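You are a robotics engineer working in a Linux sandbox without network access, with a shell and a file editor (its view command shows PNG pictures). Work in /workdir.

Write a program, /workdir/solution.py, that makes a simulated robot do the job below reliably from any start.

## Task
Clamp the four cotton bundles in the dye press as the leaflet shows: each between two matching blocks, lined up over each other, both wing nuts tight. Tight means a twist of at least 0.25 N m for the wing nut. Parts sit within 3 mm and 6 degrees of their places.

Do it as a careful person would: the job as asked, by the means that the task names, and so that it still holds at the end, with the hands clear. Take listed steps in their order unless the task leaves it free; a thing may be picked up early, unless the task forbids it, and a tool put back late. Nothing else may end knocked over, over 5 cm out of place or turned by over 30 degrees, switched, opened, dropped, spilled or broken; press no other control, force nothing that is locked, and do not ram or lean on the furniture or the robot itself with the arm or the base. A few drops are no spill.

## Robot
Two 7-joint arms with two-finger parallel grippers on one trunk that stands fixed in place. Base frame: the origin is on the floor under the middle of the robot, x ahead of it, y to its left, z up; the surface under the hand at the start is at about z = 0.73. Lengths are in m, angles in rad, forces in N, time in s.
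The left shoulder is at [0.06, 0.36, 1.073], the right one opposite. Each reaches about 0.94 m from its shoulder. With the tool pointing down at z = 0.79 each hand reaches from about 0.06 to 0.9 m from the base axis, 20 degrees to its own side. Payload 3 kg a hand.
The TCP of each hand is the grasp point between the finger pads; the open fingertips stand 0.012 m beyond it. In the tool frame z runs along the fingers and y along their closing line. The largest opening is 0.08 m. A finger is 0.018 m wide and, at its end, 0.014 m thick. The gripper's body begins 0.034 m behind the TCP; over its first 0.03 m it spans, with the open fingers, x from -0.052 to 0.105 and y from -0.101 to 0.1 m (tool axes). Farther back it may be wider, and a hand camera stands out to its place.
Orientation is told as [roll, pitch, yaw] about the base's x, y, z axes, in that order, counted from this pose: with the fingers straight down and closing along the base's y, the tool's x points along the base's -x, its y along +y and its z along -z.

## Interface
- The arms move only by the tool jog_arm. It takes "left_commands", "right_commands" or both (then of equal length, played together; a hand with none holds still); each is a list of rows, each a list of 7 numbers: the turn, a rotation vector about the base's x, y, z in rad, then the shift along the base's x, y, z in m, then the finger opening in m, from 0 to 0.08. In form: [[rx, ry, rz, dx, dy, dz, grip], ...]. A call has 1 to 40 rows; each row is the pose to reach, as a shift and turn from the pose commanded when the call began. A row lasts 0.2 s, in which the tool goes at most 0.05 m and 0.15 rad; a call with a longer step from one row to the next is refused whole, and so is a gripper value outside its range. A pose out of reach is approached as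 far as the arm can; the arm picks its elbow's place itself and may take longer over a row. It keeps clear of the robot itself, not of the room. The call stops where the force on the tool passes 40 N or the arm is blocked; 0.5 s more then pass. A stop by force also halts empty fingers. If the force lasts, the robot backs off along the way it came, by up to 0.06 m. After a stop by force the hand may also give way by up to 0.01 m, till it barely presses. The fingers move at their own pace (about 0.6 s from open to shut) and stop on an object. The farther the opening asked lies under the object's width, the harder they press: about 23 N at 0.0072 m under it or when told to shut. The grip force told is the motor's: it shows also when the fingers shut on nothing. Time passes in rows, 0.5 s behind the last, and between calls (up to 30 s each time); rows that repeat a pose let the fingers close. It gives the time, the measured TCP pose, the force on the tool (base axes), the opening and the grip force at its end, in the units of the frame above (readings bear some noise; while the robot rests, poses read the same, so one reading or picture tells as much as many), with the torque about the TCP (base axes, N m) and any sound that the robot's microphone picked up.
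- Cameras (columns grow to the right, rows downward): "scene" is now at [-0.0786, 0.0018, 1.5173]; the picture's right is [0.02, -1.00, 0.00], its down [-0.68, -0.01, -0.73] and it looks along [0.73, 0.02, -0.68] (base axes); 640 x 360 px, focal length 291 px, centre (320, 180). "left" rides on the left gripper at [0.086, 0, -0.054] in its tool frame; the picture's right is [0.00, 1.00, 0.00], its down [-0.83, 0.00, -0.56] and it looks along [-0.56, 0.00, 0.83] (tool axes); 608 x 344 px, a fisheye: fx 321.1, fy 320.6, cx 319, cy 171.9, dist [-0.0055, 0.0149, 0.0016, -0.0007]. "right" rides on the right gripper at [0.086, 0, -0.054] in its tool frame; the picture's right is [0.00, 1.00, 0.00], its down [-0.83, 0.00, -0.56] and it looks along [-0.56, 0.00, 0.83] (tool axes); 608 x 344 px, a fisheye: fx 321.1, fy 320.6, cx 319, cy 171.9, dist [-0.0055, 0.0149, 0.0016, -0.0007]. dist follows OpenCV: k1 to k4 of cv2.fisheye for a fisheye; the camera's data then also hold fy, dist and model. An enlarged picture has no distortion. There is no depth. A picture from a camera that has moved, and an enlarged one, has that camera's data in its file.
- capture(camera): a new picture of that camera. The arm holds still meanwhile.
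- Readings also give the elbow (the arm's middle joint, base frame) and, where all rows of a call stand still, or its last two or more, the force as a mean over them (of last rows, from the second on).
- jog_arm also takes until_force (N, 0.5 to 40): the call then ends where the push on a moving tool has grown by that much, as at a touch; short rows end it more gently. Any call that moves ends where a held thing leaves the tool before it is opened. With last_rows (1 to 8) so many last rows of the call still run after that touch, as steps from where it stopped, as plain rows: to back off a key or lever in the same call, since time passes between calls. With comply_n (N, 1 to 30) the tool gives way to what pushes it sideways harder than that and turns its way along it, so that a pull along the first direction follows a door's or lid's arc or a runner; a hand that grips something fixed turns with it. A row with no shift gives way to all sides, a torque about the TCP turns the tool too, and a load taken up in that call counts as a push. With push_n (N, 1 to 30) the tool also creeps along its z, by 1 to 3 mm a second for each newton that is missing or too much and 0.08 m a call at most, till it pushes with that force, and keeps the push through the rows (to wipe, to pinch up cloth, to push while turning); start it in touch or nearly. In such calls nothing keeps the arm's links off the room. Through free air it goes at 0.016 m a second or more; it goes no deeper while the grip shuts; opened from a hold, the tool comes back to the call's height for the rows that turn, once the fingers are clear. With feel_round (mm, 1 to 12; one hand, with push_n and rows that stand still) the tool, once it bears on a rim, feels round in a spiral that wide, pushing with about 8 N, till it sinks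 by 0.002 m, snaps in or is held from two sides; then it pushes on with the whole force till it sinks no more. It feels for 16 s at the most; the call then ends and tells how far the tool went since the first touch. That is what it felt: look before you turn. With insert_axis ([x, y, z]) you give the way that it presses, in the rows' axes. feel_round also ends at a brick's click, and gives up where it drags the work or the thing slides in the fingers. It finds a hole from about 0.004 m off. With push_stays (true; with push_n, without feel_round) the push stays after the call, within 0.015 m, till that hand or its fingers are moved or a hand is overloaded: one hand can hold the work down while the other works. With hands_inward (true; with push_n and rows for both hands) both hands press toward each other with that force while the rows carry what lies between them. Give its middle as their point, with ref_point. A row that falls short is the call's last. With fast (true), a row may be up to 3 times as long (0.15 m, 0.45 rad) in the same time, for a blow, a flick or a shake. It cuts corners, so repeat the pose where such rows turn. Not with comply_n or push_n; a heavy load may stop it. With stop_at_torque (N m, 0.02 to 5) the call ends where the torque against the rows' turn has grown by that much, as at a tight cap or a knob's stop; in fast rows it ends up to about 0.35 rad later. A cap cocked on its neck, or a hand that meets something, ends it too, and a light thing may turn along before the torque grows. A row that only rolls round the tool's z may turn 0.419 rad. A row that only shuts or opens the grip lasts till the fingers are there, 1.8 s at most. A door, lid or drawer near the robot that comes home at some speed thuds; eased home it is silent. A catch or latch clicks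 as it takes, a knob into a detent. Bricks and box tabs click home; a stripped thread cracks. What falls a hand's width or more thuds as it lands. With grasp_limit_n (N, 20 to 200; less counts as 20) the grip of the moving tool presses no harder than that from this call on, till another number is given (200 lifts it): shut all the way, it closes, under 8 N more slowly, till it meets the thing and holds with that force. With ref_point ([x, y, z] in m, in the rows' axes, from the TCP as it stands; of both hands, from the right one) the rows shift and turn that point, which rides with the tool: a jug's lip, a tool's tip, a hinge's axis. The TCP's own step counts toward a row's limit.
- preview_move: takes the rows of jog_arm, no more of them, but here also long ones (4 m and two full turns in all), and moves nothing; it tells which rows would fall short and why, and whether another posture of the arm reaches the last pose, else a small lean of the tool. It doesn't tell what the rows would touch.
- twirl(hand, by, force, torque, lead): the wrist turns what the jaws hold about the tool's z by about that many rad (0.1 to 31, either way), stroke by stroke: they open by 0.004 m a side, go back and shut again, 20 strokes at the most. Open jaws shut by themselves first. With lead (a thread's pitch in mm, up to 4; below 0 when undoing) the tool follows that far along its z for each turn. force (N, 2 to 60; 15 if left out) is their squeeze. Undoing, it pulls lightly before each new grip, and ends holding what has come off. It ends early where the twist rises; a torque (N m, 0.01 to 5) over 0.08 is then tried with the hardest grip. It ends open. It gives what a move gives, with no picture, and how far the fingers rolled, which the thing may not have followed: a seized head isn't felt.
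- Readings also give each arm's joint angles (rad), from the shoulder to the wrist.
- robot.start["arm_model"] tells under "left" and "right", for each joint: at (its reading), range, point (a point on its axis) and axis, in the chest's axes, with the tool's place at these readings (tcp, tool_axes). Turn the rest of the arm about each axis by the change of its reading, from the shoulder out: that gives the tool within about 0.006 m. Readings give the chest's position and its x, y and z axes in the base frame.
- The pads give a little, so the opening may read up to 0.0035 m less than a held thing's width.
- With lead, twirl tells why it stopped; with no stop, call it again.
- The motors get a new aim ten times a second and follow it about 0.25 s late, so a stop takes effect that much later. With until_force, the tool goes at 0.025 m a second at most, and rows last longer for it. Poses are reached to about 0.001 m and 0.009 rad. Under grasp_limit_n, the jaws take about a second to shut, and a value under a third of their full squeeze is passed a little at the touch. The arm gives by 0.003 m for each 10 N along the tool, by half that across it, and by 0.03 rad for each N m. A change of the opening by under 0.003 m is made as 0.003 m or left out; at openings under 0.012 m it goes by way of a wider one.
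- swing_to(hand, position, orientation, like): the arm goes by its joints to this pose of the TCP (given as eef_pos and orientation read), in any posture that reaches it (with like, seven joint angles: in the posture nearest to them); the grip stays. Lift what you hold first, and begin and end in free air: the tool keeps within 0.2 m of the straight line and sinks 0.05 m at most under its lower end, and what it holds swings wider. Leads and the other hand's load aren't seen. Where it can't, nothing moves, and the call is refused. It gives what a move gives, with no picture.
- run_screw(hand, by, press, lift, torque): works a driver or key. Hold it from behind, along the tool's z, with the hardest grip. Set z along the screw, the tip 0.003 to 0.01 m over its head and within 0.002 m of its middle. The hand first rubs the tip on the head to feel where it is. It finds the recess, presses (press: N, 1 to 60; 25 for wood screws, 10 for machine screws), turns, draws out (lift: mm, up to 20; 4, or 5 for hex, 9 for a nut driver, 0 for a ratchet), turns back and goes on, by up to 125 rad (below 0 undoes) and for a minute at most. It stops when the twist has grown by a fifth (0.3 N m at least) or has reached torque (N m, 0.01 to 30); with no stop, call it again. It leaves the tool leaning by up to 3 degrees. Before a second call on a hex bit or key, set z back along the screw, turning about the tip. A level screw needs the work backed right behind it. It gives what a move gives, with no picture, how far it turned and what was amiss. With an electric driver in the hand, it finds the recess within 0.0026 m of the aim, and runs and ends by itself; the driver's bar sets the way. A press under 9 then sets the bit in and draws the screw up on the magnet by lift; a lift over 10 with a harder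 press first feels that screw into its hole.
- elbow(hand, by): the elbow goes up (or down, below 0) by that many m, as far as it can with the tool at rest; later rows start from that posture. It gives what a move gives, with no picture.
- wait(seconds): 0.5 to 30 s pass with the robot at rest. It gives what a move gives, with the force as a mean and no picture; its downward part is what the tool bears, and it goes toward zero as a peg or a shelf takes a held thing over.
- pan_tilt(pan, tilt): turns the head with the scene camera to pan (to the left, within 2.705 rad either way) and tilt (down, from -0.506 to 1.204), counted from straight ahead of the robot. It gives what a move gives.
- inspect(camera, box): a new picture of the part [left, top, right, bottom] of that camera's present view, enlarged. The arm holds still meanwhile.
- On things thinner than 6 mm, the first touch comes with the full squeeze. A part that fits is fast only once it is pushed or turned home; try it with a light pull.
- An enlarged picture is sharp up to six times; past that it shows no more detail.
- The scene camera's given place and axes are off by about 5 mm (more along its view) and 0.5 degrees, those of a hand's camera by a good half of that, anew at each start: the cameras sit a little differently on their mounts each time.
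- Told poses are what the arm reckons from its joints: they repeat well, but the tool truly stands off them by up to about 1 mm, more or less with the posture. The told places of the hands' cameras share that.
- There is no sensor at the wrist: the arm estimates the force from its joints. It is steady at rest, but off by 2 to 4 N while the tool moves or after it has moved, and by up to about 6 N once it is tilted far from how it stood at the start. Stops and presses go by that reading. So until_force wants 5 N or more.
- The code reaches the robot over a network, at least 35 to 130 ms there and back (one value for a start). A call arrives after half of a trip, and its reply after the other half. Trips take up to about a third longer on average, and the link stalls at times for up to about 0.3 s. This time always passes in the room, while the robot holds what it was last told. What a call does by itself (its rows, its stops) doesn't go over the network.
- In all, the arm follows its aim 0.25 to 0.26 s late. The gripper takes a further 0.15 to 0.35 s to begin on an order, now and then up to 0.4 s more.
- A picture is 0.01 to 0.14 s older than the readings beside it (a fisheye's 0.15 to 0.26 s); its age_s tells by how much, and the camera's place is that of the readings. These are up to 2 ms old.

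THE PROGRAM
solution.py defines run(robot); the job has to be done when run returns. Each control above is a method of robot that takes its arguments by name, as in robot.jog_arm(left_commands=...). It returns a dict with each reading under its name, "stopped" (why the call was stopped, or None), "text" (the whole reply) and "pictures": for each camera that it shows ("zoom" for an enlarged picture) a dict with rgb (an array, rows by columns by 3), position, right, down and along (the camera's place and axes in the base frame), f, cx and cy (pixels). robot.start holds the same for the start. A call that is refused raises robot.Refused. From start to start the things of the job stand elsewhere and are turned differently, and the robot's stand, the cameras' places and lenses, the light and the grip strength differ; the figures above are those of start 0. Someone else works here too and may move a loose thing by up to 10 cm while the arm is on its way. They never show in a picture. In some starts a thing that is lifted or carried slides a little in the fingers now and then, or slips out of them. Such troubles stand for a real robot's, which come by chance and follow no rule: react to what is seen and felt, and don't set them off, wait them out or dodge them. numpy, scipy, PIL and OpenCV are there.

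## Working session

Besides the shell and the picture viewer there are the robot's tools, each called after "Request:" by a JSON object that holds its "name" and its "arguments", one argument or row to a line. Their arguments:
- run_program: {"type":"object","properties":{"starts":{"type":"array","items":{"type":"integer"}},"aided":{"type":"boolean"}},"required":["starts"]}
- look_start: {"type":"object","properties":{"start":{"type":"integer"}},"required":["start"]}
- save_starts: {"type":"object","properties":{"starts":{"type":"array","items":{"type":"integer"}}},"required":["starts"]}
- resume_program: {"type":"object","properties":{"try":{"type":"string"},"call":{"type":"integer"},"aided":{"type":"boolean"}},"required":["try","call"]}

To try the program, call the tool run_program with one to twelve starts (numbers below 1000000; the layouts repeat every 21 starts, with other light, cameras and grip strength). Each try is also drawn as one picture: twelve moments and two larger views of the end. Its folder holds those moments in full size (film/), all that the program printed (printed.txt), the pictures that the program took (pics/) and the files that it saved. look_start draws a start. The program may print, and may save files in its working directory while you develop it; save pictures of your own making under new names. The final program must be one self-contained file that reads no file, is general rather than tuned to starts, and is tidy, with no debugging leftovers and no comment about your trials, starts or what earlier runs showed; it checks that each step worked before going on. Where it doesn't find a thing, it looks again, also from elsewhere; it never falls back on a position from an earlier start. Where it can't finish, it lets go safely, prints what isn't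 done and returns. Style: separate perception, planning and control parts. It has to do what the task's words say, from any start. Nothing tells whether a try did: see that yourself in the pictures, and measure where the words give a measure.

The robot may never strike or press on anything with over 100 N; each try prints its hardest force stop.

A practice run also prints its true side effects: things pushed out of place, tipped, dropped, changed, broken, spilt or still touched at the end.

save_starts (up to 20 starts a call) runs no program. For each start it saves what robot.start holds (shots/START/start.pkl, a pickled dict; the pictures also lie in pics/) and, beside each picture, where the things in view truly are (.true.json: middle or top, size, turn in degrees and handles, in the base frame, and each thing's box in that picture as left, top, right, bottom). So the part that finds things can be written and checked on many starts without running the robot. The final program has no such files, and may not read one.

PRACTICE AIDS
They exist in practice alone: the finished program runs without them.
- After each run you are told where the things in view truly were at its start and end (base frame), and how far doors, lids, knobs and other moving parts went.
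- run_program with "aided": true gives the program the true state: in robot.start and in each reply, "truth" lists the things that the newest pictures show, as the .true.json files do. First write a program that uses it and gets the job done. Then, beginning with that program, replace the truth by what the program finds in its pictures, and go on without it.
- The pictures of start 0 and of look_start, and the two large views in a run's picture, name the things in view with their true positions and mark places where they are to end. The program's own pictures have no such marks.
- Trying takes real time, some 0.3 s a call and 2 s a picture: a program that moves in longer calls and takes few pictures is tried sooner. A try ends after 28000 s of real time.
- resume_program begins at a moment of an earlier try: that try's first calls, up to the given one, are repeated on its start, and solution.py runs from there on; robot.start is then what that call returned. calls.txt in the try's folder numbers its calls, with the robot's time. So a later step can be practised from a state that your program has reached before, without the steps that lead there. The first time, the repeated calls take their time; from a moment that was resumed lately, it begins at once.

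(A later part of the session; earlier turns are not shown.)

```bash
cd /workdir && cat src/00_head.py src/10_parts.py
```

```text
"""Clamp four cotton bundles in the dye press, in the order of its leaflet.

The file has five parts: geometry and the models of the parts, perception (pictures to poses),
planning (poses to grips, paths and places), control (arm moves) and the job that joins them.
Poses are 4 x 4 matrices in the robot's base frame; a part's origin is the middle of its underside.
"""
from collections import Counter
from dataclasses import dataclass, field, replace
from itertools import product

import cv2
import numpy as np
from numpy.linalg import inv, norm
from scipy.optimize import least_squares
from scipy.spatial.transform import Rotation


class Trouble(Exception):
    """A step didn't go as planned; after a new look it can be tried again."""


# ======================================================================================
# Geometry
# ======================================================================================

EYE = np.eye(4)
UP = np.array([0.0, 0.0, 1.0])
DOWN = np.diag([-1.0, 1.0, -1.0, 1.0])  # the tool's axes with its fingers down, at yaw 0


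def pose(position=(0, 0, 0), yaw=0.0, turn=None):
    """A pose from a position and either a yaw or a rotation vector."""
    result = np.eye(4)
    result[:3, :3] = cv2.Rodrigues(np.array([0, 0, yaw] if turn is None else turn, float))[0]
    result[:3, 3] = position
    return result


def apply(frame, points):
    return np.asarray(points) @ frame[:3, :3].T + frame[:3, 3]


def moved(frame, change):
    """The pose after a shift and a turn about its own origin, both in the outer axes."""
    result = pose(turn=change[3:6]) @ frame
    result[:3, 3] = frame[:3, 3] + change[:3]
    return result


def swivelled(frame, angles):
    return [moved(frame, (0, 0, 0, 0, 0, angle)) for angle in angles]


def swung(frame, centre, angle):
    """The pose after a turn about the upright line through the centre."""
    return pose(centre, angle) @ pose(-centre) @ frame


def raised(frame, height):
    return pose(UP * height) @ frame


def at_height(frame, z):
    return raised(frame, z - frame[2, 3])


def turn_of(frame):
    return Rotation.from_matrix(frame[:3, :3]).as_rotvec()


def yaw_of(frame):
    return np.arctan2(frame[1, 0] - frame[0, 1], frame[0, 0] + frame[1, 1])


def tilt_of(frame):
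    return np.arccos(np.clip(frame[2, 2], -1, 1))


def levelled(frame):
    return pose(frame[:3, 3], yaw_of(frame))


def wrap(angle, period=2 * np.pi):
    return (angle + period / 2) % period - period / 2


def unit(vectors):
    return vectors / np.maximum(norm(vectors, axis=-1, keepdims=True), 1e-12)


def heading(angle):
    return np.stack([np.cos(angle), np.sin(angle)], -1)


def rectangle(length, width):
    return np.array([[1, -1], [1, 1], [-1, 1], [-1, -1]]) * [length / 2, width / 2]


def polygon(radius, corners):
    return radius * heading(np.arange(corners) * 2 * np.pi / corners)


def cut_triangle(to_side, to_corner):
    """A triangle with its corners cut off; one cut corner points along y."""
    normals = heading(np.radians(-90 + 60 * np.arange(7)))
    offsets = np.array([to_side, to_corner] * 4)
    return np.array([np.linalg.solve(normals[i:i + 2], offsets[i:i + 2]) for i in range(6)])


def outward(outline):
    """The outer normals of an outline that runs counterclockwise."""
    return unit(np.roll(outline, -1, 0) - outline)[:, ::-1] * [1, -1]


def grown(outline, margin):
    after, before = outward(outline), np.roll(outward(outline), 1, 0)
    return outline + margin * (after + before) / (1 + (after * before).sum(1, keepdims=True))


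def with_z(points, z):
    points = np.asarray(points, float)
    return np.concatenate([points, np.full(points.shape[:-1] + (1,), z)], -1)


def grid(*axes):
    return np.stack(np.meshgrid(*axes, indexing="ij"), -1).reshape(-1, len(axes))


def box_gap(points, half_sizes):
    """Distance of points from a box about the origin; below 0 inside it."""
    over = np.abs(points) - half_sizes
    return norm(np.maximum(over, 0), axis=-1) + np.minimum(over.max(-1), 0)


def hull(points):
    return cv2.convexHull(np.array(points, np.float32)[:, :2].copy())[:, 0].astype(float)


def outline_gaps(points, outline):
    """How far each point is from a convex outline, seen from above; 0 inside it."""
    sides, ways = np.roll(outline, -1, 0) - outline, points[:, None, :2] - outline
    along = np.clip((ways * sides).sum(2) / (sides ** 2).sum(1), 0, 1)
    return norm(ways - along[..., None] * sides, axis=2).min(1) * ((ways * outward(outline)).sum(2) > 0).any(1)


class Shape:
    """A body made of convex prisms, with sample points along the edges that a camera can see."""

    def __init__(self, step, fuzz=0.0002, is_round=False):
        self.step, self.fuzz = step, fuzz  # between samples; how far real edges stray from them
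        self.is_round = is_round
        self.solids, self.corners = [], []
        self.points, self.tangents = np.zeros((0, 3)), np.zeros((0, 3))
        self.faces, self.sharp = np.zeros((0, 2, 3)), np.zeros(0, bool)

    def edge(self, start, end, faces, sharp=True, frame=EYE):
        count = max(1, round(norm(end - start) / self.step))
        along = (np.arange(count)[:, None] + 0.5) / count
        turn = frame[:3, :3].T
        self.points = np.r_[self.points, apply(frame, start + along * (end - start))]
        self.tangents = np.r_[self.tangents, [unit(end - start) @ turn] * count]
        self.faces = np.r_[self.faces, [np.array(faces) @ turn] * count]
        self.sharp = np.r_[self.sharp, [sharp] * count]
        return self

    def prism(self, outline, low, high, frame=EYE, edges=True, ends=True, rounding=0.0):
        """Rounded edges show only against the background, and that much farther in."""
        outline, low, high = grown(outline, -rounding), low + rounding, high - rounding
        under, over, sides = with_z(outline, low), with_z(outline, high), with_z(outward(outline), 0)
        for i in range(len(outline) if edges else 0):
            j = (i + 1) % len(outline)
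            if ends:
                self.edge(under[i], under[j], (sides[i], -UP), not rounding, frame)
                self.edge(over[i], over[j], (sides[i], UP), not rounding, frame)
            self.edge(under[j], over[j], (sides[i], sides[j]), not rounding and sides[i] @ sides[j] < 0.85, frame)
        planes = np.r_[np.c_[sides, -(sides * under).sum(1)], [[0, 0, 1, -high], [0, 0, -1, low]]]
        self.solids.append(planes @ inv(frame))
        self.corners.append(apply(frame, np.r_[under, over]))
        return self

    def box(self, x, y, z):
        """A plain box between the given limits; it only hides and blocks things."""
        outline = rectangle(abs(x[1] - x[0]), abs(y[1] - y[0])) + [np.mean(x), np.mean(y)]
        return self.prism(outline, *z, edges=False)

    def rim(self, outline, z, face=UP):
        corners = with_z(outline, z)
        for start, end in zip(corners, np.roll(corners, -1, 0)):
            self.edge(start, end, (face, face))
        return self

    def join(self, other, frame):
        turn = frame[:3, :3].T
        self.solids += [planes @ inv(frame) for planes in other.solids]
        self.corners += [apply(frame, corners) for corners in other.corners]
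        self.points = np.r_[self.points, apply(frame, other.points)]
        self.tangents = np.r_[self.tangents, other.tangents @ turn]
        self.faces, self.sharp = np.r_[self.faces, other.faces @ turn], np.r_[self.sharp, other.sharp]
        return self

    def gap(self, points):
        """A lower bound on how far the nearest of the points is from the body."""
        planes = np.concatenate(self.solids)
        firsts = np.cumsum([0] + [len(solid) for solid in self.solids[:-1]])
        return np.maximum.reduceat(planes[:, :3] @ points.T + planes[:, 3:], firsts).min()

    def hides(self, points, eye, margin):
        """Which points lie behind the body, grown by that much, as seen from the eye."""
        hidden = np.zeros(len(points), bool)
        for planes in self.solids:
            start = points @ planes[:, :3].T + planes[:, 3] - margin
            end = planes[:, :3] @ eye + planes[:, 3] - margin
            cross = start / np.where(start == end, 1e-12, start - end)
            enter = np.where(start > 0, np.where(end > 0, 2, cross), 0).max(1)
            leave = np.where((start <= 0) & (end > 0), cross, 1).min(1)
            hidden |= enter < leave
        return hidden

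    def visible(self, eye):
        """Indices of the edge samples that show from the eye."""
        facing = (self.faces @ (eye - self.points)[:, :, None])[:, :, 0] > 0
        shown = np.flatnonzero(np.where(self.sharp, facing.any(1), facing[:, 0] != facing[:, 1]))
        return shown[~self.hides(self.points[shown], eye, -0.0002)]


def joined(bodies):
    whole = Shape(0)
    for shape, frame in bodies:
        whole.join(shape, frame)
    return whole


# ======================================================================================
# Models of the parts and of the hand
# ======================================================================================

TABLE_Z = 0.73
MAT_THICKNESS = 0.009
MAT_Z = TABLE_Z + MAT_THICKNESS
MAT_SIZE = np.array([0.36, 0.90])

BASE_SIZE = np.array([0.26, 0.09])
BASE_TOP = 0.026
ROD_X, ROD_TOP, ROD_RADIUS = 0.108, 0.157, 0.004
POCKET_X, POCKET_DEPTH, POCKET_PLAY = 0.042, 0.005, 0.0008
THREAD_PITCH = 0.00125
HUB_HEIGHT, HUB_RADIUS = 0.011, 0.0085
HUB_FLAT = np.pi / 8  # the fingers settle on a nut's hub at this angle off square to its wings
WING = np.array([[0.007, 0.0019], [0.0158, 0.0051], [0.0208, 0.019], [0.015, 0.0218], [0.0075, 0.0109]])
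WING_TIP = WING[2]
ON_SIDE = pose(turn=(np.pi / 2, 0, 0))
NUT_ROLLS = (0, -0.29, 0.29)  # a nut on its side may roll till a wing touches down
NUT_LYING = pose((0, HUB_HEIGHT, 0.0078)) @ ON_SIDE  # a nut on its side, its hub toward y

HANDS = ("left", "right")
SIDE = {"left": 1, "right": -1}
FINGER_TIP, FINGER_WIDTH = 0.012, 0.018
MAX_OPENING = 0.08
CAMERA_AT = np.array([0.086, 0.0, -0.054])


@dataclass(eq=False)
class Grip:
    tool: np.ndarray  # the tool's pose in the part's frame
    width: float
    is_firm: bool = True  # good enough to fit the part into the press, not just to move it


@dataclass(eq=False)
class Kind:
    name: str
    shape: Shape
    outline: np.ndarray
    height: float
    folds: int  # in how many turns about its axis it looks the same
    grips: list

    @property
    def radius(self):
        return norm(self.outline, axis=1).max()

    def turns(self):
        return [pose(yaw=2 * np.pi * k / self.folds) for k in range(self.folds)]


def top_grips(width, tips_at, yaws=(0,), aside=0.0, back=0.0):
    """Grips from above, at yaw 0 across the part's y, the fingertips that far over its underside."""
    return [Grip(pose((0, aside, tips_at + FINGER_TIP), yaw) @ DOWN @ pose((-back, 0, 0)), width) for yaw in yaws]


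def leaning(grips, lean=0.38):
    """The same grips leant both ways about their closing line, to reach farther or past an obstacle."""
    height = 0.0007 + FINGER_TIP * np.cos(lean) + FINGER_WIDTH / 2 * np.sin(lean)
    return [Grip(at_height(grip.tool @ pose(turn=(0, way * lean, 0)) @ pose((0, 0, -0.007)), height), grip.width, False)
            for grip in grips for way in (-1, 1)]


def side_grips(width, spot, axis_height):
    """The two grips across a part's x, at that spot of its axis, for when it lies on its side."""
    return [Grip(pose((0, 0, spot)) @ inv(ON_SIDE) @ pose(UP * (FINGER_TIP + 0.0003 - axis_height), yaw) @ DOWN, width, False)
            for yaw in (np.pi / 2, -np.pi / 2)]


def is_on_side(frame):
    return abs(tilt_of(frame) - np.pi / 2) < 0.35


def unrolled(frame):
    """A part that lies on its side, turned about its own axis till its x is level."""
    return frame @ pose(yaw=wrap(-np.arctan2(frame[2, 0], frame[2, 1]), np.pi) * is_on_side(frame))


def block_kind(name, outline, folds):
    low, high = outline[:, 1].min(), outline[:, 1].max()
    deep, shallow = (top_grips(high - low, tips_at, (0, np.pi)[:1 + folds % 2], aside=(high + low) / 2)
                     for tips_at in (0.002, POCKET_DEPTH + 0.0008))
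    shape = Shape(0.002, fuzz=0.00025, is_round=folds > 6).prism(outline, 0, 0.014, rounding=0.0002)
    return Kind(name, shape, outline, 0.014, folds, deep + shallow + leaning(deep))


def board_kind(name, height, pockets):
    outline = rectangle(0.26, 0.056)
    shape = Shape(0.003).prism(outline, 0, height)
    for rim in pockets + [polygon(0.0047, 12) + [x, 0] for x in (-ROD_X, ROD_X)]:
        shape.rim(rim, height)
    return Kind(name, shape, outline, height, 1 if pockets else 2, top_grips(0.056, 0.002, (0, np.pi), back=0.010))


def rod_shape(low, step, corners):
    """A rod from that height up to its chamfered tip."""
    shape = Shape(step, is_round=True).prism(polygon(ROD_RADIUS, corners), low, ROD_TOP - 0.0015, ends=False)
    return shape.rim(polygon(0.003, corners), ROD_TOP)


def base_kind():
    outline = rectangle(*BASE_SIZE)
    shape = Shape(0.003).prism(outline, 0.008, BASE_TOP - 0.0002).prism(outline, 0, 0.008, edges=False)
    shape.rim(polygon(0.024 + POCKET_PLAY / np.cos(np.pi / 6), 6) + [POCKET_X, 0], BASE_TOP)
    shape.rim(cut_triangle(0.0162 + POCKET_PLAY, 0.024 + POCKET_PLAY) - [POCKET_X, 0], BASE_TOP)
    for x in (-ROD_X, ROD_X):
        shape.join(rod_shape(BASE_TOP, 0.006, 12), pose((x, 0, 0)))
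    return Kind("press base", shape, outline, BASE_TOP, 1, [])


def washer_kind():
    outline = polygon(0.013, 40)
    shape = Shape(0.0015, is_round=True).prism(outline, 0, 0.008).rim(polygon(0.0045, 20), 0.008)
    grips = top_grips(0.026, 0.0006)
    return Kind("washer", shape, outline, 0.008, 24, grips + leaning(grips) + side_grips(0.026, 0.004, 0.01))


def nut_kind():
    bore = polygon(0.0044, 12)
    shape = Shape(0.0015).prism(polygon(HUB_RADIUS, 28), 0, HUB_HEIGHT)
    shape.rim(bore, HUB_HEIGHT).rim(bore, 0, -UP)
    for yaw in (0, np.pi):
        shape.prism(WING, -0.0017, 0.0017, pose(yaw=yaw) @ ON_SIDE)
    outline = rectangle(2 * WING_TIP[0], 2 * HUB_RADIUS)
    grips = top_grips(2 * HUB_RADIUS, 0.001, (-HUB_FLAT, HUB_FLAT))
    grips += [replace(grip, is_firm=False) for grip in top_grips(2 * WING_TIP[0], 0.009, (np.pi / 2,))]
    grips += leaning(grips[:2]) + side_grips(2 * WING_TIP[0], WING_TIP[1] + 0.001, 0.0078)
    return Kind("wing nut", shape, outline, WING[:, 1].max(), 2, grips)


def bundle_kind():
    outline = rectangle(0.056, 0.056)
    shape = Shape(0.002, fuzz=0.0005).prism(outline, 0, 0.0184, rounding=0.0003)
    grips = top_grips(0.056, 0.004)
    return Kind("cotton bundle", shape, outline, 0.019, 4, grips + leaning(grips))


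TRIANGLE = block_kind("triangle block", cut_triangle(0.0162, 0.024), 3)
HEXAGON = block_kind("hexagon block", polygon(0.024, 6), 6)
SQUARE = block_kind("square block", rectangle(0.038, 0.038), 4)
ROUND = block_kind("round block", polygon(0.021, 48), 24)
BLOCKS = (TRIANGLE, HEXAGON, SQUARE, ROUND)
BOARD = board_kind("middle board", 0.012, [rectangle(*[0.038 + 2 * POCKET_PLAY] * 2) + [POCKET_X, 0],
                                           polygon(0.021 + POCKET_PLAY, 40) - [POCKET_X, 0]])
BAR = board_kind("clamp bar", 0.014, [])
BASE, BUNDLE, WASHER, NUT = base_kind(), bundle_kind(), washer_kind(), nut_kind()
MAT = Shape(0.01).prism(rectangle(*MAT_SIZE), -MAT_THICKNESS, 0, edges=False).rim(rectangle(*MAT_SIZE), 0)
ROD_TIP = rod_shape(ROD_TOP - 0.011, 0.0007, 28)
TABLE = Shape(0).box((-1, 1), (-1, 1), (-0.1, -MAT_THICKNESS))
BACKDROP = Shape(0).box((MAT_SIZE[0] / 2 + 0.028, 1), (-1, 1), (0, 1))  # where the leaflet stands
ON_RODS = (BOARD, BAR, WASHER, NUT)


@dataclass(eq=False)
class Part:
    kind: Kind
    pose: np.ndarray

    @property
    def body(self):
        return self.kind.shape, self.pose

    @property
    def middle(self):
        return apply(self.pose, UP * self.kind.height / 2)

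    @property
    def footprint(self):
        return hull(apply(self.pose, np.concatenate(self.kind.shape.corners)))

    def gap(self, outline):
        return outline_gaps(apply(self.pose, self.kind.shape.points[::3]), outline).min()


@dataclass(eq=False)
class Load(Part):
    """A part in the fingers. Its pose, and the pose that the camera made of it, are in the tool's frame."""
    seeming: np.ndarray = None
    taken_at: np.ndarray = None  # the tool's pose when it gripped the part


def leaflet():
    """The parts in the leaflet's order, each with its place in the frame of the press base."""
    steps, z = [], BASE_TOP
    for blocks, cover in (((TRIANGLE, HEXAGON), BOARD), ((ROUND, SQUARE), BAR)):
        z -= POCKET_DEPTH
        for pair in (blocks, (BUNDLE, BUNDLE), blocks):
            steps += [Part(kind, pose((x, 0, z))) for kind, x in zip(pair, (-POCKET_X, POCKET_X))]
            z += pair[0].height
        steps.append(Part(cover, pose((0, 0, z))))
        z += cover.height
    for kind in (WASHER, NUT):
        steps += [Part(kind, pose((x, 0, z))) for x in (-ROD_X, ROD_X)]
        z += kind.height
    return steps


STEPS = leaflet()


def mat_outline(mat):
    return apply(mat, with_z(rectangle(*MAT_SIZE), 0))[:, :2]


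@dataclass
class Bench:
    """What is known of the things on the table."""
    mat: np.ndarray = None
    press: np.ndarray = None
    stack: list = field(default_factory=list)  # the steps that are done
    loose: list = field(default_factory=list)

    @property
    def to_do(self):
        return [step for step in STEPS if step not in self.stack]

    @property
    def missing(self):
        """How many parts of each kind are neither in the press nor known to lie about."""
        return Counter(step.kind for step in self.to_do) - Counter(part.kind for part in self.loose)

    @property
    def tops(self):
        """The steps that are done and that no later one covers."""
        def covers(upper, lower):
            way = (upper.pose - lower.pose)[:3, 3]
            return way[2] > 0 and abs(way[0]) < upper.kind.radius

        return [step for step in self.stack if not any(covers(other, step) for other in self.stack)]

    @property
    def base(self):
        return Part(BASE, self.press)

    @property
    def press_body(self):
        return joined([(BASE.shape, EYE)] + [step.body for step in self.stack]), self.press

    def placed(self, step):
        return Part(step.kind, self.press @ step.pose)

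    def without(self, *parts):
        return replace(self, loose=[part for part in self.loose if part not in parts],
                       stack=[step for step in self.stack if step not in parts])

    def bodies(self):
        return [self.press_body] + [part.body for part in self.loose] if self.press is not None else []

    def surroundings(self):
        return joined([(shape, self.mat) for shape in (TABLE, MAT, BACKDROP)] + self.bodies())


def finger_boxes(opening):
    """Limits along the tool's x, y and z of boxes that enclose the fingers."""
    sections = (((-0.009, 0.009), (0, 0.0148), (-0.006, FINGER_TIP)),
                ((-0.010, 0.010), (0.007, 0.021), (-0.016, -0.006)),
                ((-0.011, 0.011), (0.007, 0.027), (-0.036, -0.016)))
    return [(x, side * (opening / 2 + np.array(y)), z) for side in (-1, 1) for x, y, z in sections]


HAND_BOXES = (((-0.023, 0.023), (-0.102, 0.102), (-0.064, -0.034)),   # palm
              ((-0.033, 0.033), (-0.104, 0.104), (-0.105, -0.064)),   # gripper body
              ((-0.054, -0.023), (-0.040, 0.040), (-0.105, -0.034)),  # bracket
              ((0.068, 0.105), (-0.020, 0.020), (-0.100, -0.034)),    # camera
              ((0.020, 0.080), (-0.012, 0.012), (-0.110, -0.062)),    # camera arm
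              ((-0.048, 0.090), (-0.050, 0.050), (-0.165, -0.105)),   # flange
              ((-0.060, 0.130), (-0.130, 0.130), (-0.270, -0.165)))   # wrist


def hand_shape(opening):
    """The parts of the hand that hide things from a camera."""
    shape = Shape(0.001)
    for limits in finger_boxes(opening) + list(HAND_BOXES[:3]):
        shape.box(*limits)
    return shape


def pad_shape(opening):
    """The edges of the finger pads that show in the hand's own camera."""
    shape = Shape(0.001)
    front = [[0.00875, 0.003, 0.0102], [0.00875, 0.0095, 0.0102], [0.00875, 0.0095, -0.00545],
             [0.00875, 0.003, -0.00545]]
    top = [[0.00875, 0.0081, -0.0058], [-0.0076, 0.0079, -0.006], [-0.0076, 0.003, -0.006]]
    for side in (-1, 1):
        for line in (front, top):
            corners = (np.array(line) + [0, opening / 2, 0]) * [1, side, 1]
            for start, end in zip(corners, corners[1:]):
                shape.edge(start, end, [unit(CAMERA_AT)] * 2)
    return shape
```

```bash
cd /workdir && cat src/20_perception.py
```

```text
# ======================================================================================
# Perception
# ======================================================================================

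def camera_pose(picture):
    axes = np.stack([picture["right"], picture["down"], picture["along"]], 1)
    return pose(picture["position"], turn=Rotation.from_matrix(axes).as_rotvec())


def sample(image, pixels):
    return cv2.remap(image, pixels.astype(np.float32), None, cv2.INTER_LINEAR,
                     borderMode=cv2.BORDER_REPLICATE)


class View:
    """A picture without distortion, its camera's pose and the bodies that stand before the lens."""

    def __init__(self, picture, frame, hiders=(), tool=None):
        self.rgb = cv2.GaussianBlur(picture["rgb"].astype(np.float32), (0, 0), 0.8)
        self.size = np.array(self.rgb.shape[1::-1])
        self.focal = picture["f"]
        self.centre = np.array([picture["cx"], picture["cy"]]) - 0.5
        self.pose, self.eye = frame, frame[:3, 3]
        self.hiders, self.tool = list(hiders), tool
        self._edge_maps, self._blurred = {}, {1: self.rgb}

    def project(self, points):
        local = (points - self.eye) @ self.pose[:3, :3]
        return self.centre + self.focal * local[..., :2] / np.maximum(local[..., 2:], 1e-3)

    def shows(self, points):
        pixels = self.project(points)
        return ((pixels > 3) & (pixels < self.size - 4)).all(-1)

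    def along_rays(self, points, z):
        """Where the lines of sight through the points meet the level z."""
        rays = points - self.eye
        return self.eye + rays * (z - self.eye[2]) / np.minimum(rays[..., 2:], -1e-3)

    def on_level(self, pixels, z):
        return self.along_rays(apply(self.pose, with_z((pixels - self.centre) / self.focal, 1)), z)

    def pixel_size(self, points):
        return max(np.median((points - self.eye) @ self.pose[:3, 2]), 0.02) / self.focal

    def outline(self, shape, frame, hiders):
        """The edge samples of a body that show here: their indices, pixels and normals."""
        shown = shape.visible(apply(inv(frame), self.eye))
        points = apply(frame, shape.points[shown])
        clear = self.shows(points)
        for other, place in self.hiders + list(hiders):
            back = inv(place)
            clear[clear] = ~other.hides(apply(back, points[clear]), apply(back, self.eye), 0.001)
        shown, points = shown[clear], points[clear]
        pixels = self.project(points)
        along = unit(self.project(points + 1e-4 * shape.tangents[shown] @ frame[:3, :3].T) - pixels)
        return shown, pixels, along[:, ::-1] * [-1, 1]

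    def edge_maps(self, shrink):
        """How clearly the shrunk picture has an edge at each pixel, for eight directions."""
        if shrink not in self._edge_maps:
            small = cv2.resize(self.rgb, None, fx=1 / shrink, fy=1 / shrink, interpolation=cv2.INTER_AREA)
            across, down = (cv2.Sobel(small, -1, *order, scale=1 / 8) for order in ((1, 0), (0, 1)))
            light = cv2.blur(small.mean(2), (3, 3)) + 25
            slopes = np.array([norm(c * across + s * down, axis=2) / light
                               for c, s in heading(np.arange(8) * np.pi / 8).astype(np.float32)])
            slopes = np.maximum(slopes - np.roll(slopes, 4, 0), 0)
            self._edge_maps[shrink] = np.array([cv2.GaussianBlur(s / (s + 0.08), (0, 0), 0.7) for s in slopes])
        return self._edge_maps[shrink]

    def nearest_edges(self, pixels, normals, reach, coarse):
        """For each pixel the way along its normal to the likeliest edge; nan where there is none."""
        if coarse not in self._blurred:
            self._blurred[coarse] = cv2.GaussianBlur(self.rgb, (0, 0), 0.8 * np.sqrt(coarse ** 2 - 1))
        image, normals, reach = self._blurred[coarse], normals * coarse, max(2.5, reach / coarse)
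        ways = np.arange(-np.ceil(reach) - 1.5, np.ceil(reach) + 1.6, 0.5)
        lines = pixels[:, None] + ways[:, None] * normals[:, None]
        sideways = (normals[:, ::-1] * [1, -1])[:, None]
        colours = sum(sample(image, lines + k * sideways) for k in (-2, -1, 0, 1, 2)) / 5
        slope = norm(colours[:, 4:] - colours[:, :-4], axis=2) / 2
        before, here, after = slope[:, :-2], slope[:, 1:-1], slope[:, 2:]
        contrast = here / (colours[:, 3:-3].mean(2) + 25)
        merit = (contrast / (contrast + 0.08) * np.exp(-1.4 * (ways[3:-3] / reach) ** 2)
                 * ((here > before) & (here >= after) & (contrast > 0.025)))
        best = np.arange(len(pixels)), merit.argmax(1)
        fine = 0.25 * (before - after)[best] / np.minimum((before - 2 * here + after)[best], -1e-9)
        return np.where(merit[best] > 0, coarse * (ways[3:-3][best[1]] + fine), np.nan)


@dataclass
class Fit:
    """A body's pose, how many of its edge samples could show and how many lie on edges."""
    pose: np.ndarray
    shown: int
    met: int

    @property
    def support(self):
        return self.met / max(self.shown, 25)

    @property
    def evidence(self):
        return self.met - 0.55 * self.shown


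def adjust(scene, spread, reaches, start=0.0):
    """Find the numbers for which the edges of a scene lie best on the edges in its pictures.

    scene(numbers) lists (view, shape, pose, hiders); spread tells how far from 0 each number may
    be expected. Edges are sought within each of the reaches in turn. Gives the numbers and the fits.
    """
    spread = np.maximum(spread, 1e-7)
    numbers = np.zeros(len(spread)) + start
    for reach in reaches:
        matches = []
        for view, shape, frame, hiders in scene(numbers):
            shown, pixels, normals = view.outline(shape, frame, hiders)
            points, ways, size = shape.points[shown], np.zeros(0), 1.0
            if len(shown):
                size = view.pixel_size(apply(frame, points))
                ways = view.nearest_edges(pixels, normals, reach / size, max(1, int(shape.fuzz / size)))
            found = ~np.isnan(ways)
            targets = pixels[found] + ways[found, None] * normals[found]
            matches.append((points[found], targets, normals[found] / max(0.6, shape.fuzz / size), len(shown)))

        def misses(values):
            return [((view.project(apply(frame, points)) - targets) * normals).sum(1)
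                    for (view, _, frame, _), (points, targets, normals, _) in zip(scene(values), matches)]

        miss = np.concatenate(misses(numbers))
        slopes = np.stack([np.concatenate(misses(numbers + 1e-6 * axis)) - miss
                           for axis in np.eye(len(numbers))], 1) / 1e-6
        shares = np.concatenate([np.full(len(m[0]), min(1, 80 / max(m[3], 1))) for m in matches])
        change = np.zeros(len(numbers))
        for slack in np.geomspace(max(1.0, reach / 0.0004), 1, 6):
            weights = shares / (1 + ((miss + slopes @ change) / slack) ** 2)
            change = -np.linalg.solve(slopes.T @ (weights[:, None] * slopes) + np.diag(spread ** -2.0),
                                      slopes.T @ (weights * miss) + numbers / spread ** 2)
        numbers = numbers + change
    return numbers, [Fit(sight[2], match[3], int((np.abs(miss) < 2).sum()))
                     for sight, match, miss in zip(scene(numbers), matches, misses(numbers))]


def search(view, shape, guesses, span, hiders=(), axes=EYE[:2, :3]):
    """Slide each guessed pose over the span along two axes; gives them best first."""
    size = view.pixel_size(guesses[0][:3, 3])
    shrink = max(1, round(span / 8 / size))
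    maps = view.edge_maps(shrink)
    count = min(10, int(np.ceil(span / size / shrink)))
    shifts = grid(*[np.linspace(-span, span, 2 * count + 1)] * 2) @ axes
    ranked = []
    for guess in guesses:
        shown, _, normals = view.outline(shape, guess, hiders)
        if len(shown) < 12:
            continue
        some = slice(None, None, 1 + len(shown) // 220)
        directions = np.round(np.arctan2(normals[some, 1], normals[some, 0]) * 8 / np.pi).astype(int) % 8
        pixels = view.project(apply(guess, shape.points[shown[some]]) + shifts[:, None])
        cells = np.clip((pixels + 0.5) / shrink, 0, np.array(maps.shape[:0:-1]) - 1).astype(int)
        scores = maps[directions, cells[..., 1], cells[..., 0]].mean(1)
        ranked.append((scores.max(), pose(shifts[scores.argmax()]) @ guess))
    return [frame for _, frame in sorted(ranked, key=lambda entry: -entry[0])]


RESTING = (0.005, 0.005, 0, 0, 0, 0.2)
STEADY = (0.0005, 0.0005, 0.0003, 0, 0, 0.001)
LYING = (0.005, 0.005, 0, 0.1, 0.1, 0.2)
UNSURE = (0.005, 0.005, 0.003, 0.1, 0.1, 0.2)


def freedom(frame):
    """The spread of the pose of a part that rests like that."""
    return RESTING if tilt_of(frame) < 0.01 else LYING if is_on_side(frame) else UNSURE


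def refine(view, shape, start, reach, spread=RESTING, hiders=()):
    """The fit of a body whose edges are all within reach of where the start pose puts them."""
    spin = np.r_[0, 0, 0, start[:3, 2]] * shape.is_round

    def scene(change):
        return [(view, shape, moved(start, change - spin * (spin @ change)), hiders)]

    return adjust(scene, spread, (reach, 0.0015, 0.001, 0.0006))[1][0]


def locate(view, shape, guesses, span, spread=RESTING, hiders=(), axes=EYE[:2, :3], tries=2):
    """The best fit of a body near one of the guessed poses."""
    fits = [refine(view, shape, start, max(0.0015, span / 5), spread, hiders)
            for start in search(view, shape, guesses, span, hiders, axes)[:tries]]
    return max(fits, key=lambda fit: fit.support, default=Fit(guesses[0], 100, 0))


def swivelled(frame, angles):
    return [moved(frame, (0, 0, 0, 0, 0, angle)) for angle in angles]


def tints(rgb):
    """Log ratios of red and blue to green, which shade leaves much as they are, and log green."""
    logs = np.log(rgb + 6)
    return np.stack([logs[..., 0] - logs[..., 1], logs[..., 2] - logs[..., 1], logs[..., 1]], -1)


def find_mat(view):
    """The pose of the green mat, its x pointing away from the robot; None if it isn't in view."""
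    tint = tints(view.rgb)
    green = ((tint[..., 0] < -0.25) & (tint[..., 1] < 0.2)).astype(np.uint8)
    green = cv2.morphologyEx(green, cv2.MORPH_OPEN, np.ones((2, 2), np.uint8))
    count, labels, stats, _ = cv2.connectedComponentsWithStats(green, connectivity=4)
    if count < 2:
        return None
    pixels = np.argwhere(labels == 1 + stats[1:, cv2.CC_STAT_AREA].argmax())[:, ::-1]
    middle, sides, angle = cv2.minAreaRect(view.on_level(pixels, MAT_Z)[:, :2].astype(np.float32))
    if np.abs(np.sort(sides) / MAT_SIZE - 1).max() > 0.25:
        return None
    return pose((*middle, MAT_Z), wrap(np.radians(angle + 90 * (sides[0] > sides[1])), np.pi))


def resting_poses(kind, spot, mat):
    """The ways in which a part may lie about that spot: on the mat, beside it or across its edge."""
    local = apply(inv(mat), (*spot, MAT_Z))[:2]
    over = np.abs(local) - MAT_SIZE / 2
    away = mat[:3, over.argmax()] * np.sign(local[over.argmax()])
    reach = min(kind.radius, 0.03)
    ways = []
    if over.max() < 0.008:
        ways.append(pose((*spot, MAT_Z)))
    if over.max() > reach - 0.012:
        ways.append(pose((*spot, TABLE_Z)))
    if -0.014 < over.max() < reach + 0.006:
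        for past in (0.15 * reach, 0.6 * reach):
            tilt = np.arcsin(MAT_THICKNESS / (reach + past))
            ways.append(pose((*spot, MAT_Z - past * np.sin(tilt)), turn=tilt * np.cross(UP, away)))
    return ways


@dataclass
class Blob:
    middle: np.ndarray
    radius: float  # of the largest disc that it holds
    length: float  # of its core
    axis: float


class Clutter:
    """A map, on and around the mat, of what a view shows to be neither mat nor table."""

    CELL = 0.001
    LOW, HIGH = -MAT_SIZE / 2 - [0, 0.12], MAT_SIZE / 2 + [0.012, 0.12]

    def __init__(self, view, mat):
        self.view, self.mat = view, mat
        axes = [np.arange(low, high, self.CELL) for low, high in zip(self.LOW, self.HIGH)]
        local = grid(*axes).reshape(len(axes[0]), -1, 2)
        points = apply(mat, with_z(local, 0))
        tint = tints(sample(view.rgb, view.project(points)))
        outside, shown = box_gap(local, MAT_SIZE / 2), view.shows(points)
        on_mat, on_table = shown & (outside < -0.003), shown & (outside > 0.012)
        green = np.median(tint[on_mat], axis=0)
        self.mask = (on_mat & ((tint[..., 0] > green[0] + 0.27) | (tint[..., 2] < green[2] - 1))).astype(np.uint8)
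        if on_table.any():
            change = tint - np.median(tint[on_table], axis=0)
            self.mask |= on_table & ((norm(change[..., :2], axis=-1) > 0.12) | (change[..., 2] < -0.9))
        self.mask = cv2.morphologyEx(self.mask, cv2.MORPH_CLOSE, np.ones((3, 3), np.uint8))
        _, labels, stats, _ = cv2.connectedComponentsWithStats(1 - self.mask, connectivity=4)
        self.mask[(stats[:, cv2.CC_STAT_AREA] * self.CELL ** 2 < 0.002)[labels]] = 1
        self.whole = self.mask.copy()
        self.judged = on_mat | on_table
        for body in view.hiders:
            self.erase(body, 0.012)

    def cells(self, points):
        local = apply(inv(self.mat), self.view.along_rays(points, MAT_Z))[..., :2]
        return np.clip((local - self.LOW) / self.CELL, -9999, 9999)[..., ::-1].round().astype(np.int32)

    def silhouette(self, body):
        shape, frame = body
        image = np.zeros_like(self.mask)
        for corners in shape.corners:
            cv2.fillConvexPoly(image, cv2.convexHull(self.cells(apply(frame, corners))), 1)
        return image

    def filled(self, body):
        """The share of a body's silhouette that the map bears out."""
        inside = (self.silhouette(body) > 0) & self.judged
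        return self.whole[inside].mean() if inside.any() else 0.0

    def erase(self, body, margin=0.004):
        size = 2 * round(margin / self.CELL) + 1
        self.mask[cv2.dilate(self.silhouette(body), np.ones((size, size), np.uint8)) > 0] = 0

    def blobs(self):
        """What is left on the map, thickest first; the caller erases what it makes out."""
        for _ in range(60):
            depth = cv2.distanceTransform(np.pad(self.mask, 1), cv2.DIST_L2, 5)[1:-1, 1:-1]
            peak = np.unravel_index(depth.argmax(), depth.shape)
            radius = float(depth[peak])
            if radius * self.CELL < 0.0025:
                return
            labels = cv2.connectedComponents((depth > 0.72 * radius).astype(np.uint8))[1]
            core = labels == labels[peak]
            points = apply(self.mat, with_z(np.argwhere(core) * self.CELL + self.LOW, 0))
            middle = points.mean(0)
            axis = np.linalg.svd((points - middle).T @ (points - middle))[0][:, 0]
            yield Blob(middle, radius * self.CELL, np.ptp(points @ axis), np.arctan2(axis[1], axis[0]))
            if self.mask[peak]:
                self.mask[cv2.distanceTransform((~core).astype(np.uint8), cv2.DIST_L2, 5) < radius] = 0


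def likely_kinds(blob):
    if blob.length > 0.13:
        return (BASE,) if blob.radius > 0.042 else (BOARD, BAR) if blob.radius > 0.022 else ()
    sizes = (((BUNDLE,), 0.023, 0.05), (BLOCKS, 0.014, 0.034), ((WASHER,), 0.003, 0.02), ((NUT,), 0, 0.016))
    return [kind for kinds, least, most in sizes if least < blob.radius < most for kind in kinds]


def fit_blob(view, blob, kind, mat, hiders):
    """The best fit of that kind of part to a blob."""
    spot = view.along_rays(blob.middle, MAT_Z + kind.height / 2)[:2]
    if kind.radius > 0.1:
        yaws = blob.axis + np.add.outer((0, np.pi)[:3 - kind.folds], (-0.04, -0.02, 0, 0.02, 0.04)).ravel()
    else:
        yaws = [0] if kind.shape.is_round else np.arange(0, 2 * np.pi / kind.folds - 0.01, np.pi / 18)
    attitudes = [[pose(yaw=yaw) for yaw in yaws]]
    if kind is NUT:
        attitudes += [[pose(yaw=yaw) @ NUT_LYING @ pose(yaw=roll) for yaw in np.arange(30) * np.pi / 15]
                      for roll in NUT_ROLLS]
    fits = [locate(view, kind.shape, [rest @ turn for turn in turns], 0.014, freedom(rest @ turns[0]), hiders)
            for rest in resting_poses(kind, spot, mat) for turns in attitudes]
    return max(fits, key=lambda fit: fit.support - 0.08 * (0.1 < tilt_of(fit.pose) < 1.2))


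def is_found(kind, fit):
    return fit.support > (0.6 if kind is BUNDLE else 0.68)


def find_again(view, part, hiders, spread=None, span=0.008):
    """The pose of a part that should be about where it was."""
    guesses = [part.pose]
    if part.kind is NUT:
        guesses = [unrolled(part.pose) @ pose(yaw=roll) for roll in NUT_ROLLS]
    fit = locate(view, part.kind.shape, guesses, span, spread or freedom(part.pose), hiders, tries=3)
    log("seen", fit, part.pose)
    if not is_found(part.kind, fit):
        raise Trouble(f"the {part.kind.name} isn't where it was expected")
    return fit.pose


def follow_load(view, load):
    """Bring a load's pose up to date; gives whether it has shifted in the fingers."""
    shape, before = load.kind.shape, view.tool @ load.seeming
    fit = locate(view, shape, [before], 0.006, UNSURE, axes=view.tool[:3, 1:3].T)
    log("held", fit, before)
    if not is_found(load.kind, fit):
        raise Trouble(f"the {load.kind.name} has slipped in the fingers")
    shown, pixels, normals = view.outline(shape, before, ())
    points = apply(fit.pose, shape.points[shown])
    if np.std(((view.project(points) - pixels) * normals).sum(1)) * view.pixel_size(points) < shape.fuzz:
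        return False
    load.pose, load.seeming = inv(view.tool) @ fit.pose @ inv(load.seeming) @ load.pose, inv(view.tool) @ fit.pose
    log("SLID")
    return True


def follow_press(view, landmark, bench, hiders=()):
    """The pose of the press from a body that is part of it, given in its frame."""
    shape, place = landmark
    hiders = [*hiders, *((part.kind.shape, bench.press @ part.pose) for part in bench.stack if part.kind.shape is not shape)]
    fit = refine(view, shape, bench.press @ place, 0.002, STEADY, hiders)
    log("press", fit, bench.press @ place)
    if fit.support < 0.6:
        raise Trouble("the press isn't where it was")
    return fit.pose @ inv(place)


class Eyes:
    """The three cameras, with what has been learnt about how they sit on their mounts."""

    def __init__(self, link):
        self.link = link
        self.lenses = dict(link.robot.start["pictures"])
        self.mounts = {hand: inv(link.tool(hand)) @ camera_pose(self.lenses[hand]) for hand in HANDS}
        self.corrections = {camera: EYE for camera in self.lenses}

    def turn_head(self, pan, tilt):
        self.link.call("pan_tilt", pan=float(pan), tilt=float(tilt))
        self.lenses["scene"] = self.link.call("capture", camera="scene")["pictures"]["scene"]

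    def box_around(self, camera, points):
        """The part of a camera's picture that holds the points."""
        lens = self.lenses[camera]
        frame = self.link.tool(camera) @ self.mounts[camera] if camera in HANDS else camera_pose(lens)
        local = apply(inv(frame @ self.corrections[camera]), points)
        off_axis = np.arctan2(norm(local[:, :2], axis=1), local[:, 2])
        spread = off_axis if "dist" in lens else np.tan(np.minimum(off_axis, 1.4))
        pixels = lens["f"] * spread[:, None] * unit(local[:, :2]) + [lens["cx"], lens["cy"]]
        size = np.array(lens["rgb"].shape[1::-1])
        half = np.maximum(np.ptp(pixels, axis=0), size / 7) / 2
        middle = np.clip((pixels.min(0) + pixels.max(0)) / 2, 20 - half, size - 20 + half)
        return [int(v) for v in np.r_[np.maximum(middle - half, 0), np.minimum(middle + half + 1, size)]]

    def view(self, camera, picture):
        if camera not in HANDS:
            return View(picture, camera_pose(picture) @ self.corrections[camera])
        frame = pose(self.link.offsets[camera]) @ camera_pose(picture)
        tool = frame @ inv(self.mounts[camera])
        return View(picture, frame @ self.corrections[camera], [(hand_shape(self.link.width(camera)), tool)], tool)

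    def look(self, camera, points):
        """An enlarged view of the points."""
        self.link.come_to_rest()
        reply = self.link.call("inspect", camera=camera, box=self.box_around(camera, np.array(points)))
        return self.view(camera, reply["pictures"]["zoom"])

    def look_at(self, camera, *bodies, margin=0.01):
        corners = np.concatenate([apply(frame, np.concatenate(shape.corners)) for shape, frame in bodies])
        return self.look(camera, (corners[:, None] + with_z(rectangle(2, 2) * margin, 0)).reshape(-1, 3))

    def mat(self):
        """The mat's pose; the head turns to other sides if it isn't in view."""
        for head in (None, (0, 0.75), (0.5, 0.75), (-0.5, 0.75), (0, 1.1), (0, 0.4)):
            if head:
                self.turn_head(*head)
            picture = self.link.call("capture", camera="scene")["pictures"]["scene"]
            rough = find_mat(self.view("scene", picture))
            if rough is not None:
                view = self.look_at("scene", (MAT, rough))
                fit = locate(view, MAT, swivelled(rough, (-0.02, -0.01, 0, 0.01, 0.02)), 0.03,
                             (0.01, 0.01, 0.005, 0.01, 0.01, 0.05))
                if fit.support > 0.6:
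                    return pose(view.along_rays(fit.pose[:3, 3], MAT_Z), yaw_of(fit.pose))
        return None

    def survey(self, camera, mat, known=(), wanted=None):
        """The parts that a camera sees on and around the mat, apart from the known bodies."""
        clutter = Clutter(self.look(camera, apply(mat, with_z(rectangle(*MAT_SIZE + [0.04, 0.12]), 0))), mat)
        for body in known:
            clutter.erase(body)
        views, parts = [], []
        for blob in clutter.blobs():
            kinds = [kind for kind in likely_kinds(blob) if wanted is None or kind in wanted]
            if not kinds:
                continue
            half = (0.15, 0.07) if blob.length > 0.13 else (0.05, 0.05)
            around = apply(pose(blob.middle, blob.axis), with_z(2 * rectangle(*half), 0))
            view = next((view for view in views if view.shows(around).all()), None)
            if view is None:
                view = self.look(camera, around)
                views.append(view)
            found = []
            for kind in kinds:
                fit = fit_blob(view, blob, kind, mat, known)
                if is_found(kind, fit) and clutter.filled((kind.shape, fit.pose)) > (0.15 if kind in (WASHER, NUT) else 0.7):
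                    found.append((fit.evidence * kind.shape.step, Part(kind, fit.pose)))
            if found:
                part = max(found, key=lambda entry: entry[0])[1]
                clutter.erase(part.body)
                if all(norm(part.middle - other.middle) > 0.015 for other in parts):
                    parts.append(part)
        return parts

    def calibrate(self, sights):
        """Learn how the cameras sit and how far the arms are off, from the pads and the press.

        Each sight is (camera, view, shape, pose as that view shows it). Gives the press's pose.
        """
        first = at_height(levelled(sights[0][3]), MAT_Z)
        spreads = {"press": (0.02, 0.02, 0, 0, 0, 0.1), "scene": (0.007,) * 3 + (0.009,) * 3}
        for hand in HANDS:
            spreads[hand], spreads[hand + " arm"] = (0.003,) * 3 + (0.005,) * 3, (0.0008,) * 3 + (0,) * 3
        spreads.update({view: (0.0003,) * 3 + (0.001,) * 3 for _, view, shape, _ in sights if shape is BASE.shape})
        spread = np.concatenate(list(spreads.values()))

        def scene(numbers):
            changes, listed = dict(zip(spreads, numbers.reshape(-1, 6))), []
            for camera, view, shape, _ in sights:
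                true = view.tool
                if shape is BASE.shape:
                    true = moved(first, changes["press"] + changes[view] - changes.get(camera + " arm", 0))
                listed.append((view, shape, view.pose @ inv(view.pose @ moved(EYE, changes[camera])) @ true, ()))
            return listed

        def mismatch(numbers):
            pixels = [view.project(apply(seeming, shape.points[::9])) - view.project(apply(sight[3], shape.points[::9]))
                      for (view, shape, seeming, _), sight in zip(scene(numbers * spread), sights)]
            return np.r_[np.concatenate(pixels).ravel() / 2, numbers]

        start = least_squares(mismatch, np.zeros(len(spread)), max_nfev=8).x * spread
        numbers, fits = adjust(scene, spread, (0.001, 0.0008, 0.0006), start)
        if min(fit.support for fit in fits) < 0.55:
            raise Trouble("the cameras don't agree on where the press is")
        changes = dict(zip(spreads, numbers.reshape(-1, 6)))
        for camera in self.corrections:
            self.corrections[camera] = self.corrections[camera] @ moved(EYE, changes[camera])
        for hand in HANDS:
            self.link.offsets[hand] += changes[hand + " arm"][:3]
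        return moved(first, changes["press"])
```

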